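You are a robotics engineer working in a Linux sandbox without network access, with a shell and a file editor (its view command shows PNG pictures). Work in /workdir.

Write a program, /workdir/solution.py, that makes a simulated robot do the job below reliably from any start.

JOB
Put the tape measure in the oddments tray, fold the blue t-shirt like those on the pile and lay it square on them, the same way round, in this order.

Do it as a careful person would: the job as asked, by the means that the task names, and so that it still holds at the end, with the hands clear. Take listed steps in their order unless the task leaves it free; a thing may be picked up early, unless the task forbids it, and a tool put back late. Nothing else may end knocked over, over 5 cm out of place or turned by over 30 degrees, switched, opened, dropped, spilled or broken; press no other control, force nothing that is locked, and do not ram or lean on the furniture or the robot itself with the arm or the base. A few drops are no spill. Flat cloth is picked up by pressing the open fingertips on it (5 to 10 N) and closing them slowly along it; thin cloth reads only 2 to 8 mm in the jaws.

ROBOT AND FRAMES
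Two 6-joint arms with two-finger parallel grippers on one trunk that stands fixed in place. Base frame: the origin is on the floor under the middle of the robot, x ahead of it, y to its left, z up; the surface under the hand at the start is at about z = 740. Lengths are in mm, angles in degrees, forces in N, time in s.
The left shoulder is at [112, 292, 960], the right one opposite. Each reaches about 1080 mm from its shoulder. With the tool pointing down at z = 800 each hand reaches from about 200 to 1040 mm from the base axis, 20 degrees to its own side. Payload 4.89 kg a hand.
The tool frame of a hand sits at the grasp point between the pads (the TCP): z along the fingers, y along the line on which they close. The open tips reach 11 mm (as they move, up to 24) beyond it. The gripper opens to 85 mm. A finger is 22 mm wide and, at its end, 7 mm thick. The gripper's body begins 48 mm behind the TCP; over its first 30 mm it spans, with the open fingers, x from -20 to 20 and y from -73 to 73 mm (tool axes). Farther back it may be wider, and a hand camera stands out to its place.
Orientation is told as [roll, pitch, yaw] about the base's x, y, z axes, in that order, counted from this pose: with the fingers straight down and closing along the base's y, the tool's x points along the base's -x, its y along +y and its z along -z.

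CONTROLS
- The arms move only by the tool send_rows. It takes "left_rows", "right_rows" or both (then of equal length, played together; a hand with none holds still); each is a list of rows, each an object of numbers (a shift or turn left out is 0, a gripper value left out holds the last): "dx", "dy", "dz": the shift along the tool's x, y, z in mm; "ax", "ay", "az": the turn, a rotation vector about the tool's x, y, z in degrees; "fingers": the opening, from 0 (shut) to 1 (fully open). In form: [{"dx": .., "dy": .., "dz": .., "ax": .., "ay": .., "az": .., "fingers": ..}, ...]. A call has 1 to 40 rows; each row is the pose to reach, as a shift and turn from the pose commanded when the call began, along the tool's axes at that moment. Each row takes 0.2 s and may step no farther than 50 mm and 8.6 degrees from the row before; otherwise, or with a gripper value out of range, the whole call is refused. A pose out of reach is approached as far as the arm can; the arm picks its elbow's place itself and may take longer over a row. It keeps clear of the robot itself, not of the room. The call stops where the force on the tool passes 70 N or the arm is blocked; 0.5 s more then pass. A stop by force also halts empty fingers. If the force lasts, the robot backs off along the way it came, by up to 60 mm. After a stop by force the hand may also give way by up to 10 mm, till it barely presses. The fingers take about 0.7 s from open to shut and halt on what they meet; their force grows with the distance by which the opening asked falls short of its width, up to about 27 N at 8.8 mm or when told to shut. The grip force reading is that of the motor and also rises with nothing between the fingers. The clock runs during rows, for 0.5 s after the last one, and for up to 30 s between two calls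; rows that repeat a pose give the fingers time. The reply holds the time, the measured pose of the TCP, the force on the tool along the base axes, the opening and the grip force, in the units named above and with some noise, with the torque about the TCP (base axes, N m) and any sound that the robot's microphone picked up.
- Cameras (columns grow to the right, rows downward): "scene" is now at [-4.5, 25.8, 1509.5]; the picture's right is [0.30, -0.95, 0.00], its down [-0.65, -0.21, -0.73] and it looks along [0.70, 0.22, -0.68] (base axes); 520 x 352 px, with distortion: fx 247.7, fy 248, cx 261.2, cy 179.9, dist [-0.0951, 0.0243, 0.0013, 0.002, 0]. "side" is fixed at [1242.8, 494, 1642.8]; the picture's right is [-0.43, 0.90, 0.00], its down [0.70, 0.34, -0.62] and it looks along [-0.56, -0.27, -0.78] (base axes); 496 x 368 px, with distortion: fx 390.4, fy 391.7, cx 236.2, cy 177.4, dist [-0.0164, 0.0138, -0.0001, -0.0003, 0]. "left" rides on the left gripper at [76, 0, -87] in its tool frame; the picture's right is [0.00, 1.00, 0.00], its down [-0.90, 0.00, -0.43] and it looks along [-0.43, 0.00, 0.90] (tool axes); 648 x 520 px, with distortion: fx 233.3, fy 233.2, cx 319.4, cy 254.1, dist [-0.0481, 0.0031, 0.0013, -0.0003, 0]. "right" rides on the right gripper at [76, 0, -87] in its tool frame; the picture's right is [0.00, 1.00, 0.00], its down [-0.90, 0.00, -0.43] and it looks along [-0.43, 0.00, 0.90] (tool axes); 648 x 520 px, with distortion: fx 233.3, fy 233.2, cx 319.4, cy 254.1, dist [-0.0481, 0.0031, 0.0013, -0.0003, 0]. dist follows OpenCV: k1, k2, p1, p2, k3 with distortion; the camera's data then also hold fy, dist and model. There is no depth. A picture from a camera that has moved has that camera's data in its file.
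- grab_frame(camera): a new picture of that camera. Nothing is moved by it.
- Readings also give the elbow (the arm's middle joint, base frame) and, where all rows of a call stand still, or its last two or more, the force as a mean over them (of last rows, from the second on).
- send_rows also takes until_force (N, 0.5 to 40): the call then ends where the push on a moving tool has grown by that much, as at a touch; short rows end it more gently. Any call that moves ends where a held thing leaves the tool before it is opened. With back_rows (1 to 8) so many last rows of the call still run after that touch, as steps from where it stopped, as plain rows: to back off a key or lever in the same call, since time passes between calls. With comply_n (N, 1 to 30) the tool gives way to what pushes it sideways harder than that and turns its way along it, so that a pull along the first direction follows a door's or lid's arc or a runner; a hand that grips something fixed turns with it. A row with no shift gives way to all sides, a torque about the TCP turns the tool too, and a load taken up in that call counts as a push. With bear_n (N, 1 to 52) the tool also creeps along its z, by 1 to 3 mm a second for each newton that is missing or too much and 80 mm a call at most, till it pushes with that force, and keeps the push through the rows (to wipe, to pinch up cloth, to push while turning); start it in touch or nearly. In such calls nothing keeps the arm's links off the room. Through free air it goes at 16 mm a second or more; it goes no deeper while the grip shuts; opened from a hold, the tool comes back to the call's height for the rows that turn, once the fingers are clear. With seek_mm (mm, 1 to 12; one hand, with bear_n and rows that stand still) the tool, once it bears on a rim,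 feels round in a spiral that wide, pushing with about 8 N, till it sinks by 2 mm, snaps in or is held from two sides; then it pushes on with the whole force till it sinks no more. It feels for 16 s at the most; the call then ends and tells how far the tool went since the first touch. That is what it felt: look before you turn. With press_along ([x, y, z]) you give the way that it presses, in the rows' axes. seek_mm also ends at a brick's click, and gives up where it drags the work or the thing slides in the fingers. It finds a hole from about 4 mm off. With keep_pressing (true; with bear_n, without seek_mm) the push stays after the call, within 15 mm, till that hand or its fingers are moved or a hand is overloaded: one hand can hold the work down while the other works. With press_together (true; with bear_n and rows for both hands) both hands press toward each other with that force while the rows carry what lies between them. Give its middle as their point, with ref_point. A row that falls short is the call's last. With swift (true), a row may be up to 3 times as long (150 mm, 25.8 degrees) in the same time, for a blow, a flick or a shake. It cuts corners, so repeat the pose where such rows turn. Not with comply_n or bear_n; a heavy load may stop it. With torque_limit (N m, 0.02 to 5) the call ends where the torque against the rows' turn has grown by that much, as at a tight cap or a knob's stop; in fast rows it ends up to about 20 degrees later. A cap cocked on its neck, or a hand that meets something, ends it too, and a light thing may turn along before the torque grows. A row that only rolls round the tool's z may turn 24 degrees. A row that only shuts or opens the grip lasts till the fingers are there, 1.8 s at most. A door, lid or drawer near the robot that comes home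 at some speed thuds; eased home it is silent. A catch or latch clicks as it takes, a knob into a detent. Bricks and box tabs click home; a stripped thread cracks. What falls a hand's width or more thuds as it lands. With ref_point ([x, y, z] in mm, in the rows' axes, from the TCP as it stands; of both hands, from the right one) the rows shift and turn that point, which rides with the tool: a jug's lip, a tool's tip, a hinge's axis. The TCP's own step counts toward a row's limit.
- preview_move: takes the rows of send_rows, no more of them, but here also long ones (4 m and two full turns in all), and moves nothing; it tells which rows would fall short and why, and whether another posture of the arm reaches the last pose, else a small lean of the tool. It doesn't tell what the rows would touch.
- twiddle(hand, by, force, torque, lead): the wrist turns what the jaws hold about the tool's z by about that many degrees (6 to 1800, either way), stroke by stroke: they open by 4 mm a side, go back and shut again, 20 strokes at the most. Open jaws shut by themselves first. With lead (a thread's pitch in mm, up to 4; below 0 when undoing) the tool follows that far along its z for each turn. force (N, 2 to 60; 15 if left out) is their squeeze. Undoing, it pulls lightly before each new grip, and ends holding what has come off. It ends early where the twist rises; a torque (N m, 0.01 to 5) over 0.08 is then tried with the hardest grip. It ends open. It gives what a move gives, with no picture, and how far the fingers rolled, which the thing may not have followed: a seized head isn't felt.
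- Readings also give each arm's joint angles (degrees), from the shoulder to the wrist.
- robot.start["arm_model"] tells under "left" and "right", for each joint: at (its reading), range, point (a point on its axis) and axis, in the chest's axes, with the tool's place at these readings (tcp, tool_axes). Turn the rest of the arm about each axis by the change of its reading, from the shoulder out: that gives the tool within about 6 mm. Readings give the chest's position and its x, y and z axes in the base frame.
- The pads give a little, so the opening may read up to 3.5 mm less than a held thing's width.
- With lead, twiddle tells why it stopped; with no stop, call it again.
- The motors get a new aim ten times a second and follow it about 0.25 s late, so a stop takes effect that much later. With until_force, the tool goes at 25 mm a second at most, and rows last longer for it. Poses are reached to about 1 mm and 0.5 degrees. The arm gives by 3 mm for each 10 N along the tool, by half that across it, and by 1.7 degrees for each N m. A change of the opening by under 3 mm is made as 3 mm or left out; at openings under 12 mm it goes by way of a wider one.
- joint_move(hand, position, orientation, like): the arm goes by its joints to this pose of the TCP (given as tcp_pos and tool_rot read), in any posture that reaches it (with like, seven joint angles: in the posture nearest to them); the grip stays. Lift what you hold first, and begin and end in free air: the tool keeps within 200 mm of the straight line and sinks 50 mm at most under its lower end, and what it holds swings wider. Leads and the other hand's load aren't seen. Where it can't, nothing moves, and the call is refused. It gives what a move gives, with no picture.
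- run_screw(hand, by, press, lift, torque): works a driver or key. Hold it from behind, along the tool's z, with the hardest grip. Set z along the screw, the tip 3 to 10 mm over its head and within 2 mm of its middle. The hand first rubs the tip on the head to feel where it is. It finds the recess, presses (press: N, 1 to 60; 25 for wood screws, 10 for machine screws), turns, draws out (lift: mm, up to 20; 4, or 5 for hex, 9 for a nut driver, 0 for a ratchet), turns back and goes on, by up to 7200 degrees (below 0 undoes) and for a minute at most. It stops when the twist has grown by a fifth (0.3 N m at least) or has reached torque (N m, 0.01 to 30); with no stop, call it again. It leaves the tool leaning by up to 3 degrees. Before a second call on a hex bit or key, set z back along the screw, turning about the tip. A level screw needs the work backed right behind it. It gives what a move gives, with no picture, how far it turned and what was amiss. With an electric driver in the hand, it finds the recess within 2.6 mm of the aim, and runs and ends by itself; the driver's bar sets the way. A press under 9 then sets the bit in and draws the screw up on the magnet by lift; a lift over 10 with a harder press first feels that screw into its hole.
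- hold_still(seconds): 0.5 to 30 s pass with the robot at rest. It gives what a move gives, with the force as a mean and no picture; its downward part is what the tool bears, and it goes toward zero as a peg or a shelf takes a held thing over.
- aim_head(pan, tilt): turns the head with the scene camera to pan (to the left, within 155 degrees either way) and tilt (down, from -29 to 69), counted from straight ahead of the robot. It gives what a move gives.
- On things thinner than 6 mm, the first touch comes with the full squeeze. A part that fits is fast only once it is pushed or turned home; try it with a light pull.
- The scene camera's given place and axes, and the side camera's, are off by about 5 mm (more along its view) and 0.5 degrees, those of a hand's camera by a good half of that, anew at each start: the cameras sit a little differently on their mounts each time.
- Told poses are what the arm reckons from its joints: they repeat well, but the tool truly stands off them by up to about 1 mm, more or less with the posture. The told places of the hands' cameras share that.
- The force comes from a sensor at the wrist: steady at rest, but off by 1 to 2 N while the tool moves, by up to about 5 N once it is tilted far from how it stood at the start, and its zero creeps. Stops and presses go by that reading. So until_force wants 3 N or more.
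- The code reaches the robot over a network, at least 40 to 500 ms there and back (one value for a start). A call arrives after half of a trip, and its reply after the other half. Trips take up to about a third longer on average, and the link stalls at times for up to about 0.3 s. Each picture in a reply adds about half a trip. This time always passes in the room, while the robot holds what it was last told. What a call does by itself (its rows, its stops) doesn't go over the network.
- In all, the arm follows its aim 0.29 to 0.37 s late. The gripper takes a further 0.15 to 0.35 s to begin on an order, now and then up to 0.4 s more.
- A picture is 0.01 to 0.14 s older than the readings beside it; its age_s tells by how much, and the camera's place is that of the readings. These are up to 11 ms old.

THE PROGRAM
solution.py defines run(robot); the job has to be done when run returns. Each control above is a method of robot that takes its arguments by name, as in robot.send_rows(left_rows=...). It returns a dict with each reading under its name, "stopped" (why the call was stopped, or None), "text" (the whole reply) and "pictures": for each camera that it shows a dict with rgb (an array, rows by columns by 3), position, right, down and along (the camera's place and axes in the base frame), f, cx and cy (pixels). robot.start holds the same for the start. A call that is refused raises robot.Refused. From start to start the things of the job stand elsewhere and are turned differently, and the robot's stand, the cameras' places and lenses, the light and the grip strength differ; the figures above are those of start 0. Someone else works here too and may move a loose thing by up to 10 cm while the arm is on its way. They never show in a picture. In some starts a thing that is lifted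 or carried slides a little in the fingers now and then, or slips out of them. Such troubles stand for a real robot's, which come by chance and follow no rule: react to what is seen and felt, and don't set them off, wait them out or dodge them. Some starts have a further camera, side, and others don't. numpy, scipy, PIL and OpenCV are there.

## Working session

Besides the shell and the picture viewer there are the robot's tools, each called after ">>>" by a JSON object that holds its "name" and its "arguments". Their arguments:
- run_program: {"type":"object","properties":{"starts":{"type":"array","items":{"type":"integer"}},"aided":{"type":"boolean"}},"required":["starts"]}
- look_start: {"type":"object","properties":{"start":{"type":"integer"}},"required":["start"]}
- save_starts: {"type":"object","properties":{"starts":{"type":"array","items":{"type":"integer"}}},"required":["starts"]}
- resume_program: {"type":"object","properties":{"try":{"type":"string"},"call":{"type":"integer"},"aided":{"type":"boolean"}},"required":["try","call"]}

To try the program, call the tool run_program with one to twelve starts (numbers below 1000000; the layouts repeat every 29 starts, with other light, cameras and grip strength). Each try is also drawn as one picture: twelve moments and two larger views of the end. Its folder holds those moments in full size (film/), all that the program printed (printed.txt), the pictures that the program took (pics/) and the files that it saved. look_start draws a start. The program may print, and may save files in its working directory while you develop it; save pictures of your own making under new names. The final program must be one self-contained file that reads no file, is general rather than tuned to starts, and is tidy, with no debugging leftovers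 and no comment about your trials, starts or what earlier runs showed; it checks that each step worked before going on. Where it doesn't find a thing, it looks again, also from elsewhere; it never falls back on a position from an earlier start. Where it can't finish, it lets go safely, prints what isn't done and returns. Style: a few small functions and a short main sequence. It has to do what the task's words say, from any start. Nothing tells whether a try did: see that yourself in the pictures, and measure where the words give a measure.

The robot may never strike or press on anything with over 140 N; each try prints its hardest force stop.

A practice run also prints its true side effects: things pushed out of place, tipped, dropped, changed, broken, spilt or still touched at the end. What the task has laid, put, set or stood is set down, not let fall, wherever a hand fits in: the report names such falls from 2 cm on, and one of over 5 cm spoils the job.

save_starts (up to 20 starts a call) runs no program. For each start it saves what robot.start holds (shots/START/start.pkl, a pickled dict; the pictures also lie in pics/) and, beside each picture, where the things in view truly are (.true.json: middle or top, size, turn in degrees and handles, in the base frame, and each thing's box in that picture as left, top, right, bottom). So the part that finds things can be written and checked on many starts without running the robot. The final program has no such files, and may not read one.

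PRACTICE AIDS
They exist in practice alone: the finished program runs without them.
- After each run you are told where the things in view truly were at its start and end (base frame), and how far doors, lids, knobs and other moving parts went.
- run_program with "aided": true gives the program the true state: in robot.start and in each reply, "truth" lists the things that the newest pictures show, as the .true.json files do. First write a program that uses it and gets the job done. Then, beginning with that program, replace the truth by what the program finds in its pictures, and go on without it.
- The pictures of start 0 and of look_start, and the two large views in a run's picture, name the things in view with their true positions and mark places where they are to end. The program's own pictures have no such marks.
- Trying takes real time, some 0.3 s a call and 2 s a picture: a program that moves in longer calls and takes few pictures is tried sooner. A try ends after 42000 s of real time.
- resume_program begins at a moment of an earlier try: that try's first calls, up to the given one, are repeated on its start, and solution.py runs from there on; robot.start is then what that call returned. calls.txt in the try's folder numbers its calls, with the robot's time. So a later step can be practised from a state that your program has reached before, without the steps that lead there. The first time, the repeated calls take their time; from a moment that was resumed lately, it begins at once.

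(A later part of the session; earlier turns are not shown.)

View /workdir/v/t.png

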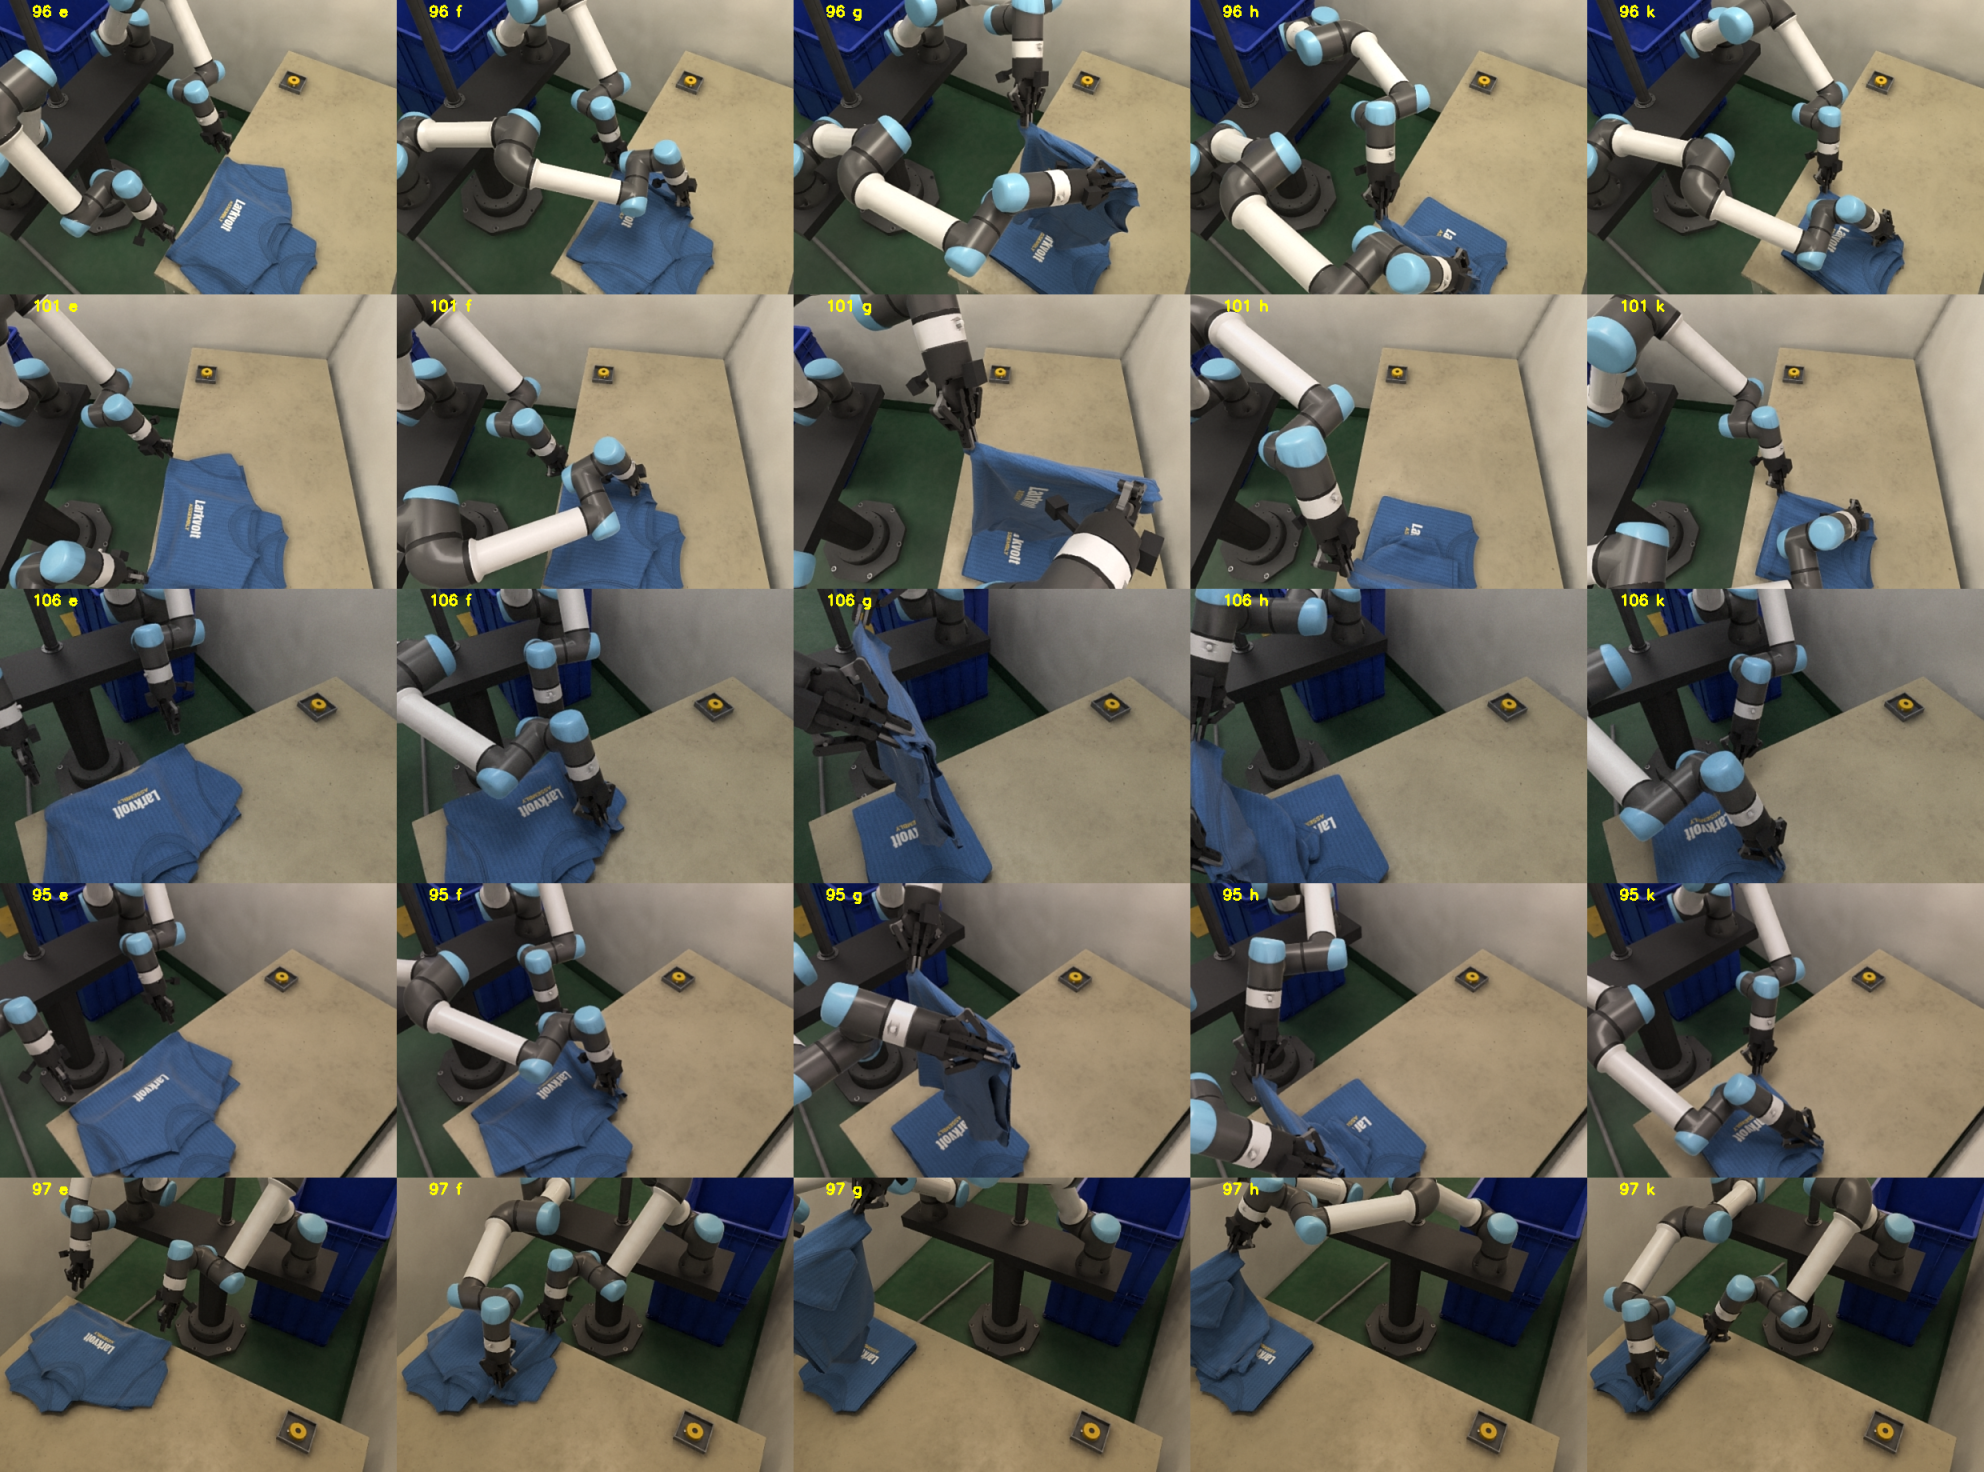

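View /workdir/v/pat.png

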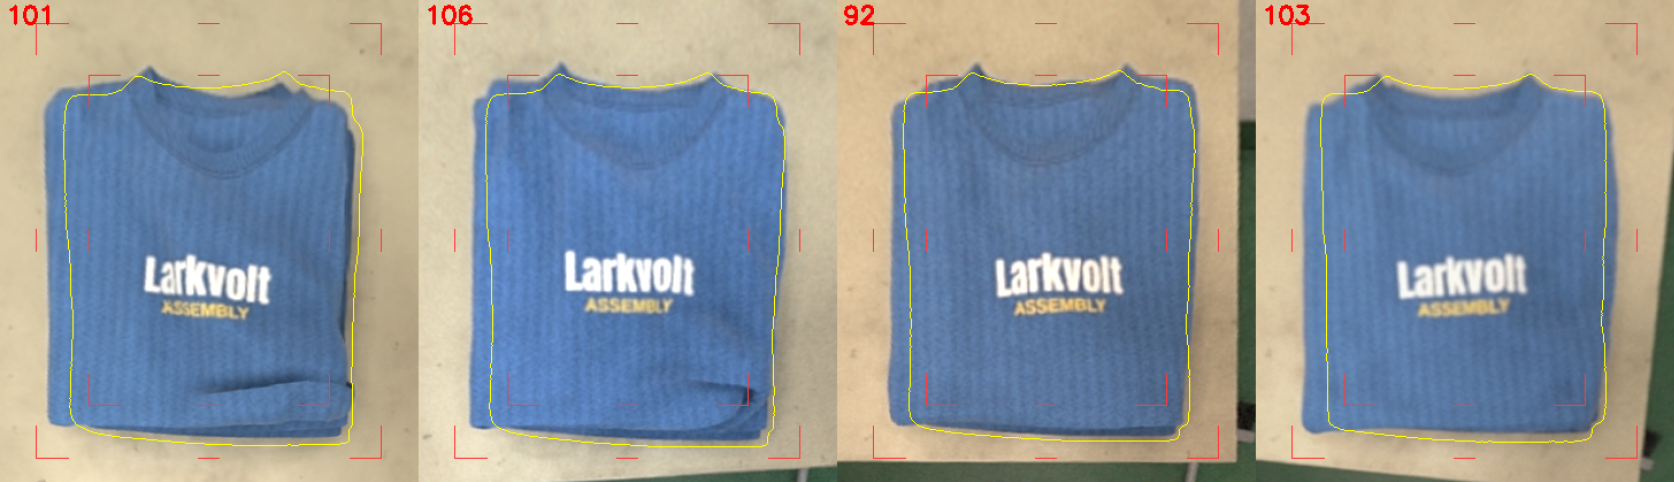

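```bash
cd /workdir; for k in spread1 double1 stack1 stack2 stack3; do grep -E "^$k " runs/01[23]*/log.txt | sed 's/runs\///; s/\/log.txt:/ /' | cut -c1-200; echo; done
```

```text
012_start58 spread1 t=66.6  l [691, 451, 1471] lean 45 F[-2, -4, 2] gap 4.8@4.7 | r [692, 1, 1471] lean 48 F[-2, 2, -2] gap 4.0@38.8
012_start60 spread1 t=48.5  l [690, 521, 1471] lean 45 F[-2, -4, -2] gap 3.1@44.7 | r [689, 75, 1471] lean 54 F[-1, 3, 1] gap 3.1@45.1
012_start64 spread1 t=76.1  l [693, 504, 1471] lean 45 F[1, -4, -2] gap 4.2@29.0 | r [690, 55, 1471] lean 52 F[0, 3, -1] gap 2.3@26.1
012_start67 spread1 t=100.4  l [742, 459, 1472] lean 45 F[-1, -3, 1] gap 3.6@36.7 | r [742, 12, 1471] lean 53 F[-2, 4, -2] gap 4.4@23.3
012_start70 spread1 t=59.4  l [694, 499, 1470] lean 45 F[1, 0, -2] gap 5.2@8.7 | r [689, 52, 1470] lean 53 F[1, 3, -2] gap 2.9@37.4
012_start72 spread1 t=58.6  l [695, 597, 1470] lean 45 F[0, -2, 0] gap 4.4@5.8 | r [696, 144, 1470] lean 64 F[-1, 4, 0] gap 4.4@6.8
012_start74 spread1 t=103.0  l [743, 416, 1471] lean 45 F[2, -6, -3] gap 4.8@7.8 | r [745, -37, 1471] lean 50 F[2, 3, 1] gap 2.9@42.8
012_start76 spread1 t=52.0  l [688, 474, 1469] lean 45 F[3, -1, -1] gap 3.7@19.2 | r [685, 21, 1469] lean 49 F[0, 3, 0] gap 2.5@19.5
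012_start78 spread1 t=57.3  l [743, 456, 1470] lean 45 F[-1, -5, 4] gap 3.4@24.3 | r [744, 7, 1470] lean 53 F[1, 5, 0] gap 4.2@2.8
012_start80 spread1 t=46.9  l [741, 447, 1471] lean 45 F[-3, -2, 0] gap 3.5@35.9 | r [740, -3, 1470] lean 53 F[1, 2, 1] gap 3.5@35.5
012_start85 spread1 t=67.4  l [735, 444, 1471] lean 46 F[0, -3, -1] gap 3.6@40.7 | r [740, -3, 1472] lean 52 F[0, 2, -2] gap 3.6@40.8
013_start101 spread1 t=45.2  l [685, 591, 1470] lean 45 F[-1, -3, 0] gap 3.1@31.9 | r [686, 139, 1471] lean 62 F[1, -2, -1] gap 3.6@31.7
013_start103 spread1 t=61.8  l [746, 420, 1472] lean 45 F[0, -4, -2] gap 5.2@4.8 | r [740, -30, 1471] lean 51 F[-1, 1, -1] gap 4.0@24.9
013_start106 spread1 t=54.6  l [688, 562, 1471] lean 45 F[-2, -4, -2] gap 4.8@6.2 | r [687, 109, 1471] lean 59 F[2, 1, -4] gap 4.1@21.7
013_start107 spread1 t=80.7  l [740, 456, 1469] lean 45 F[2, -4, 0] gap 3.2@36.8 | r [741, 9, 1470] lean 53 F[1, 1, -3] gap 2.8@36.6
013_start109 spread1 t=52.3  l [737, 439, 1469] lean 45 F[-1, -3, 1] gap 4.0@15.0 | r [739, -7, 1471] lean 51 F[2, 4, 0] gap 2.9@32.7
013_start114 spread1 t=78.8  l [743, 456, 1470] lean 45 F[1, 1, -2] gap 3.6@21.6 | r [742, 3, 1470] lean 53 F[-2, 0, 2] gap 5.2@3.8
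013_start87 spread1 t=55.2  l [692, 449, 1471] lean 45 F[0, -2, 0] gap 5.1@8.7 | r [693, -2, 1470] lean 48 F[-2, 4, -2] gap 2.7@36.4
013_start92 spread1 t=45.1  l [693, 458, 1469] lean 45 F[-1, -2, 0] gap 3.6@26.3 | r [691, 13, 1471] lean 49 F[0, 2, -2] gap 3.6@26.9
013_start95 spread1 t=51.8  l [692, 496, 1470] lean 45 F[1, -4, -2] gap 3.5@30.1 | r [694, 47, 1471] lean 52 F[-1, 2, -2] gap 4.1@31.0
013_start96 spread1 t=72.8  l [740, 454, 1471] lean 45 F[1, -1, 0] gap 3.7@39.3 | r [741, 6, 1471] lean 54 F[0, 4, 1] gap 3.7@39.7
013_start97 spread1 t=57.9  l [741, 454, 1472] lean 45 F[0, -2, 0] gap 4.9@5.0 | r [735, 6, 1471] lean 53 F[2, 3, -1] gap 4.0@21.1
013_start98 spread1 FALSE t=62.0 stopped in row 20 (left hand): the held thing left the tool; the comma l [690, 463, 1470] lean 45 F[2, 0, 0] gap 0.0@21.4 | r [689, 13, 1469] lean 48 F[0, -1, -2] gap 

012_start58 double1 t=112.6  l [1047, 111, 1180] lean 57 F[-3, 0, 3] gap 4.8@3.7 | r [1048, -297, 1178] lean 45 F[-2, 0, -1] gap 2.8@39.1
012_start60 double1 t=90.0  l [1065, 188, 1180] lean 55 F[-3, -2, -2] gap 3.1@44.7 | r [1066, -217, 1181] lean 52 F[-1, 1, 1] gap 3.1@45.0
012_start64 double1 t=112.7  l [1062, 157, 1179] lean 56 F[2, 0, -2] gap 3.4@28.5 | r [1059, -253, 1180] lean 50 F[-1, 0, 0] gap 3.4@28.6
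012_start67 double1 t=145.8  l [1043, 94, 1180] lean 57 F[-1, 0, 2] gap 3.1@36.3 | r [1041, -314, 1180] lean 45 F[-1, 1, -1] gap 3.9@6.8
012_start70 double1 t=103.3  l [1059, 148, 1179] lean 57 F[1, 2, -2] gap 4.4@4.4 | r [1060, -256, 1179] lean 48 F[0, 2, -1] gap 3.2@44.5
012_start74 double1 t=144.8  l [1037, 80, 1180] lean 58 F[2, -3, -4] gap 3.6@16.9 | r [1036, -327, 1180] lean 45 F[1, 1, 1] gap 4.0@6.1
012_start76 double1 t=85.2  l [1044, 100, 1181] lean 58 F[2, 3, 0] gap 3.7@19.6 | r [1045, -305, 1180] lean 45 F[1, 1, 0] gap 3.7@19.1
012_start80 double1 t=83.4  l [1046, 109, 1180] lean 57 F[-4, 2, 0] gap 3.2@35.8 | r [1045, -299, 1178] lean 45 F[0, 0, 1] gap 3.2@36.3
012_start85 double1 t=107.9  l [1046, 106, 1180] lean 57 F[0, 1, -2] gap 4.4@6.1 | r [1047, -300, 1180] lean 45 F[0, 0, -1] gap 3.2@40.4
013_start101 double1 t=82.5  l [1069, 221, 1126] lean 55 F[-1, 1, 0] gap 3.1@31.4 | r [1070, -185, 1124] lean 55 F[1, -5, -1] gap 3.6@31.5
013_start103 double1 t=106.1  l [1078, 90, 1124] lean 67 F[-2, -1, -2] gap 3.6@25.9 | r [1076, -315, 1125] lean 55 F[-1, -3, -1] gap 4.0@5.9
013_start106 double1 t=95.2  l [1074, 201, 1123] lean 55 F[-1, 0, -2] gap 4.8@4.1 | r [1072, -205, 1124] lean 55 F[2, -1, -3] gap 4.4@5.3
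013_start107 double1 t=117.2  l [1089, 130, 1124] lean 65 F[2, -2, 0] gap 3.2@36.2 | r [1089, -276, 1125] lean 55 F[1, -2, -2] gap 3.2@36.9
013_start109 double1 t=93.8  l [1084, 110, 1124] lean 66 F[0, -2, 1] gap 4.3@6.5 | r [1084, -292, 1127] lean 55 F[2, 3, 0] gap 3.1@40.2
013_start114 double1 t=116.2  l [1091, 129, 1125] lean 65 F[2, 4, -1] gap 3.2@27.0 | r [1089, -279, 1125] lean 55 F[-2, -2, 2] gap 3.2@27.2
013_start87 double1 t=95.9  l [1079, 124, 1126] lean 61 F[-1, 1, 1] gap 3.9@36.6 | r [1078, -285, 1124] lean 55 F[-1, 1, -3] gap 3.3@37.0
013_start92 double1 t=76.3  l [1078, 118, 1123] lean 61 F[-2, 0, 1] gap 3.6@26.8 | r [1076, -289, 1125] lean 55 F[0, 0, -2] gap 6.8@23.0
013_start95 double1 t=92.8  l [1077, 149, 1122] lean 57 F[1, -1, -2] gap 5.7@3.4 | r [1076, -255, 1126] lean 55 F[-1, -2, -2] gap 3.2@30.7
013_start96 double1 t=116.1  l [1079, 94, 1124] lean 67 F[2, 2, 0] gap 4.4@6.4 | r [1078, -313, 1126] lean 55 F[0, 1, 1] gap 3.2@39.5
013_start97 double1 t=99.6  l [1080, 102, 1126] lean 66 F[0, 1, 1] gap 3.6@20.6 | r [1080, -306, 1124] lean 55 F[2, 1, 0] gap 4.3@5.0

012_start58 stack1 t=144.9  l [744, -180, 1288] lean 40 F[2, 1, 1] gap 3.5@36.9 | r [1027, -97, 1291] lean 81 F[-6, -2, -5] gap 6.8@21.7
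012_start60 stack1 t=117.9  l [711, -60, 1289] lean 40 F[1, -2, -2] gap 2.8@44.6 | r [1013, -44, 1289] lean 74 F[-4, 0, 0] gap 5.6@33.6
012_start64 stack1 t=143.7  l [699, -80, 1289] lean 40 F[2, 0, -1] gap 3.0@28.8 | r [997, -83, 1289] lean 70 F[-1, -1, -1] gap 6.8@20.4
012_start67 stack1 t=181.4  l [785, -124, 1289] lean 42 F[1, 0, 1] gap 3.1@37.1 | r [1069, -154, 1290] lean 81 F[-3, 0, -3] gap 6.0@16.0
012_start70 stack1 t=132.8  l [686, -82, 1289] lean 40 F[4, 1, -1] gap 3.6@16.9 | r [977, -88, 1289] lean 65 F[1, 0, -1] gap 5.6@28.6
012_start74 stack1 t=177.2  l [722, -180, 1289] lean 40 F[5, -2, -4] gap 4.0@34.5 | r [1017, -151, 1290] lean 65 F[-1, -1, 2] gap 2.4@43.4
012_start76 stack1 t=111.5  l [674, -114, 1288] lean 40 F[4, 3, -1] gap 3.1@20.4 | r [964, -160, 1290] lean 56 F[-1, 0, 0] gap 6.8@16.5
012_start80 stack1 t=115.3  l [737, -178, 1289] lean 41 F[0, 2, 0] gap 2.9@35.8 | r [1026, -118, 1289] lean 74 F[1, -2, 1] gap 3.2@30.6
012_start85 stack1 t=158.6  l [765, -198, 1290] lean 45 F[3, 2, -2] gap 2.4@40.9 | r [1054, -107, 1289] lean 86 F[-2, -2, -1] gap 7.2@28.8
013_start101 stack1 t=110.2  l [697, 8, 1288] lean 40 F[2, 0, 1] gap 4.7@19.3 | r [978, -28, 1288] lean 69 F[-1, -1, -1] gap 7.3@17.0
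013_start103 stack1 t=136.6  l [712, -179, 1289] lean 40 F[4, 0, -1] gap 6.3@14.5 | r [1003, -147, 1289] lean 63 F[-2, -2, -2] gap 6.3@21.7
013_start106 stack1 t=121.7  l [656, -23, 1289] lean 40 F[1, 1, -2] gap 4.4@30.8 | r [941, -42, 1289] lean 57 F[0, -3, -4] gap 7.8@15.1
013_start107 stack1 t=150.9  l [744, -165, 1288] lean 41 F[4, -1, -1] gap 2.0@36.6 | r [1028, -107, 1289] lean 76 F[-1, -2, -5] gap 7.2@17.0
013_start109 stack1 t=121.0  l [733, -184, 1289] lean 40 F[0, 0, -1] gap 2.4@39.7 | r [1019, -125, 1289] lean 71 F[0, 2, 0] gap 6.5@23.7
013_start114 stack1 t=152.6  l [773, -188, 1290] lean 45 F[6, 4, -2] gap 3.6@26.8 | r [1035, -106, 1290] lean 83 F[-5, -3, 3] gap 7.2@12.3
013_start87 stack1 t=126.5  l [736, -188, 1289] lean 40 F[3, 2, 0] gap 2.7@36.2 | r [1020, -100, 1292] lean 77 F[-6, 1, -3] gap 7.2@16.5
013_start92 stack1 t=110.4  l [641, -122, 1288] lean 40 F[1, 0, 0] gap 4.4@3.0 | r [933, -123, 1289] lean 52 F[-2, 0, -1] gap 6.8@19.8
013_start95 stack1 t=120.0  l [740, -83, 1292] lean 41 F[4, 0, -3] gap 4.1@31.1 | r [1031, -94, 1292] lean 74 F[-5, -1, -2] gap 7.3@28.2
013_start96 stack1 t=176.0  l [758, -126, 1289] lean 40 F[4, 0, -1] gap 6.9@19.9 | r [1024, -156, 1289] lean 73 F[-4, 2, 2] gap 8.5@38.0
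013_start97 stack1 t=135.2  l [745, -128, 1287] lean 40 F[1, 1, -1] gap 5.2@20.9 | r [1015, -142, 1290] lean 72 F[-1, 2, 0] gap 5.9@16.8

012_start58 stack2 t=148.8  l [798, -357, 1078] lean 57 F[0, 0, 3] gap 3.5@36.5 | r [1081, -270, 1077] lean 67 F[-5, 0, -3] gap 6.8@22.2
012_start60 stack2 t=121.2  l [722, -245, 1077] lean 38 F[1, -2, -1] gap 2.8@44.8 | r [1025, -225, 1077] lean 45 F[-2, 0, 0] gap 5.6@33.3
012_start64 stack2 t=147.5  l [702, -265, 1078] lean 38 F[1, 0, -1] gap 3.0@28.4 | r [998, -263, 1077] lean 39 F[-1, 0, -1] gap 6.8@20.3
012_start67 stack2 t=186.0  l [769, -308, 1077] lean 39 F[0, 0, 2] gap 3.1@36.8 | r [1052, -336, 1076] lean 50 F[-2, 1, -2] gap 5.2@36.6
012_start70 stack2 t=136.1  l [683, -270, 1078] lean 38 F[4, 1, -1] gap 3.2@16.9 | r [976, -269, 1075] lean 39 F[-1, 0, 0] gap 5.6@29.0
012_start74 stack2 t=180.5  l [744, -365, 1078] lean 46 F[5, -3, -3] gap 4.0@33.9 | r [1039, -331, 1077] lean 49 F[-1, -1, 2] gap 2.4@43.2
012_start76 stack2 t=114.7  l [646, -295, 1077] lean 38 F[3, 4, -1] gap 3.1@19.5 | r [935, -340, 1077] lean 38 F[0, 1, 0] gap 6.8@16.5
012_start80 stack2 t=118.5  l [778, -360, 1077] lean 52 F[-2, 2, 1] gap 2.9@35.9 | r [1065, -294, 1078] lean 58 F[1, -1, 1] gap 3.2@30.8
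012_start85 stack2 t=162.1  l [841, -359, 1084] lean 76 F[2, 3, -1] gap 2.4@40.9 | r [1132, -271, 1077] lean 74 F[-3, -1, -1] gap 7.2@28.0
013_start101 stack2 t=113.4  l [676, -178, 1077] lean 38 F[1, 0, 1] gap 4.7@19.5 | r [958, -209, 1077] lean 38 F[-1, -1, 0] gap 7.3@16.7
013_start103 stack2 t=140.2  l [730, -365, 1078] lean 43 F[4, 0, -1] gap 6.3@14.5 | r [1025, -332, 1077] lean 46 F[-2, -1, -1] gap 6.3@21.8
013_start106 stack2 t=124.7  l [641, -208, 1077] lean 38 F[1, 1, -1] gap 4.4@30.8 | r [928, -224, 1077] lean 39 F[-1, -1, -3] gap 7.8@14.7
013_start107 stack2 t=154.8  l [785, -350, 1078] lean 51 F[4, -2, -1] gap 2.0@36.9 | r [1070, -284, 1076] lean 60 F[-1, -1, -4] gap 7.2@16.2
013_start109 stack2 t=124.6  l [772, -366, 1077] lean 52 F[0, 0, 0] gap 2.4@39.8 | r [1057, -305, 1077] lean 56 F[0, 1, 0] gap 6.5@22.4
013_start114 stack2 t=156.1  l [830, -366, 1077] lean 76 F[8, 3, -2] gap 3.6@27.2 | r [1093, -279, 1077] lean 69 F[-4, -3, 2] gap 7.2@12.6
013_start87 stack2 t=129.6  l [793, -366, 1078] lean 58 F[1, 1, 0] gap 2.7@36.8 | r [1073, -276, 1075] lean 64 F[-4, 1, -1] gap 7.2@16.3
013_start92 stack2 t=113.4  l [642, -309, 1078] lean 38 F[1, 1, 1] gap 4.4@2.7 | r [933, -308, 1077] lean 39 F[-1, 0, -1] gap 6.8@19.7
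013_start95 stack2 t=123.2  l [737, -271, 1076] lean 38 F[2, 0, -2] gap 4.1@30.9 | r [1027, -279, 1075] lean 41 F[-2, 1, -1] gap 6.8@27.8
013_start96 stack2 t=179.5  l [741, -314, 1079] lean 38 F[2, 0, 0] gap 6.9@19.5 | r [1006, -336, 1076] lean 39 F[-2, 1, 2] gap 8.5@37.9
013_start97 stack2 t=138.3  l [734, -314, 1078] lean 38 F[2, 1, -1] gap 5.2@20.7 | r [1008, -325, 1076] lean 41 F[-2, 2, 0] gap 5.9@16.8

012_start58 stack3 t=153.4  l [714, -84, 799] lean 29 F[0, -1, 2] gap 3.5@37.2 | r [1001, -7, 798] lean 32 F[-2, 0, 1] gap 6.8@21.2
012_start60 stack3 t=125.2  l [704, 43, 802] lean 29 F[0, -2, 0] gap 2.8@45.6 | r [1006, 52, 802] lean 39 F[-2, -1, 2] gap 5.6@33.7
012_start64 stack3 t=151.9  l [700, 24, 801] lean 28 F[2, -1, 0] gap 3.0@28.9 | r [998, 10, 799] lean 30 F[-2, 0, 1] gap 6.8@19.7
012_start67 stack3 t=190.4  l [795, -22, 801] lean 28 F[0, -1, 2] gap 3.1@36.6 | r [1079, -63, 812] lean 52 F[-2, 0, -1] gap 5.2@36.7
012_start70 stack3 t=139.9  l [684, 19, 801] lean 29 F[3, -1, 1] gap 3.2@16.1 | r [976, 5, 802] lean 25 F[-1, -1, 1] gap 5.6@29.0
012_start74 stack3 t=184.4  l [711, -78, 801] lean 28 F[4, -2, -2] gap 4.0@34.2 | r [1006, -58, 800] lean 27 F[0, -1, 1] gap 2.4@42.9
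012_start76 stack3 t=118.4  l [690, -10, 802] lean 28 F[3, 2, 0] gap 3.1@20.1 | r [977, -67, 802] lean 23 F[-1, 1, 1] gap 6.8@16.6
012_start80 stack3 t=122.4  l [716, -77, 801] lean 28 F[-1, 1, 1] gap 2.9@35.5 | r [1004, -26, 800] lean 29 F[0, 0, 1] gap 3.2@31.0
012_start85 stack3 t=165.8  l [765, -90, 803] lean 29 F[2, 1, 1] gap 2.4@41.0 | r [1056, -7, 815] lean 50 F[-1, -2, 0] gap 7.2@28.3
013_start101 stack3 t=117.2  l [720, 109, 802] lean 28 F[2, -1, 1] gap 4.7@19.7 | r [1000, 65, 802] lean 41 F[-2, -3, 2] gap 7.3@16.3
013_start103 stack3 t=144.3  l [714, -75, 802] lean 28 F[2, 0, 1] gap 6.1@14.1 | r [1007, -54, 801] lean 27 F[-2, -2, 0] gap 6.3@22.0
013_start106 stack3 t=128.3  l [672, 81, 803] lean 28 F[1, 0, 0] gap 4.4@30.9 | r [959, 50, 801] lean 25 F[-1, -1, -1] gap 7.0@13.8
013_start107 stack3 t=159.3  l [737, -61, 802] lean 28 F[2, -2, -1] gap 2.0@36.0 | r [1020, -11, 801] lean 34 F[0, -1, -1] gap 6.8@16.7
013_start109 stack3 t=128.5  l [726, -78, 802] lean 28 F[1, 0, 0] gap 2.4@39.7 | r [1013, -31, 801] lean 31 F[0, 0, 1] gap 6.5@22.5
013_start114 stack3 t=160.0  l [753, -87, 800] lean 29 F[4, 1, 0] gap 3.6@26.5 | r [1022, -11, 799] lean 38 F[-3, -4, 1] gap 7.2@12.4
013_start87 stack3 t=133.2  l [720, -85, 801] lean 29 F[1, 0, 2] gap 2.7@36.9 | r [1004, -8, 801] lean 32 F[-2, 0, 1] gap 7.2@16.7
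013_start92 stack3 t=117.0  l [656, -17, 801] lean 29 F[1, 0, 2] gap 4.4@3.3 | r [947, -31, 800] lean 23 F[-2, -1, 1] gap 6.8@20.0
013_start95 stack3 t=127.0  l [759, 20, 800] lean 28 F[2, -1, 0] gap 4.1@31.2 | r [1050, -2, 804] lean 48 F[-3, -2, 0] gap 7.3@27.9
013_start96 stack3 t=183.5  l [780, -25, 801] lean 29 F[3, -1, 1] gap 6.9@19.6 | r [1047, -62, 801] lean 37 F[-3, 0, 3] gap 8.5@38.2
013_start97 stack3 t=142.1  l [762, -23, 802] lean 28 F[3, 0, 1] gap 5.2@21.2 | r [1036, -49, 802] lean 34 F[-3, 0, 2] gap 5.9@16.9
```

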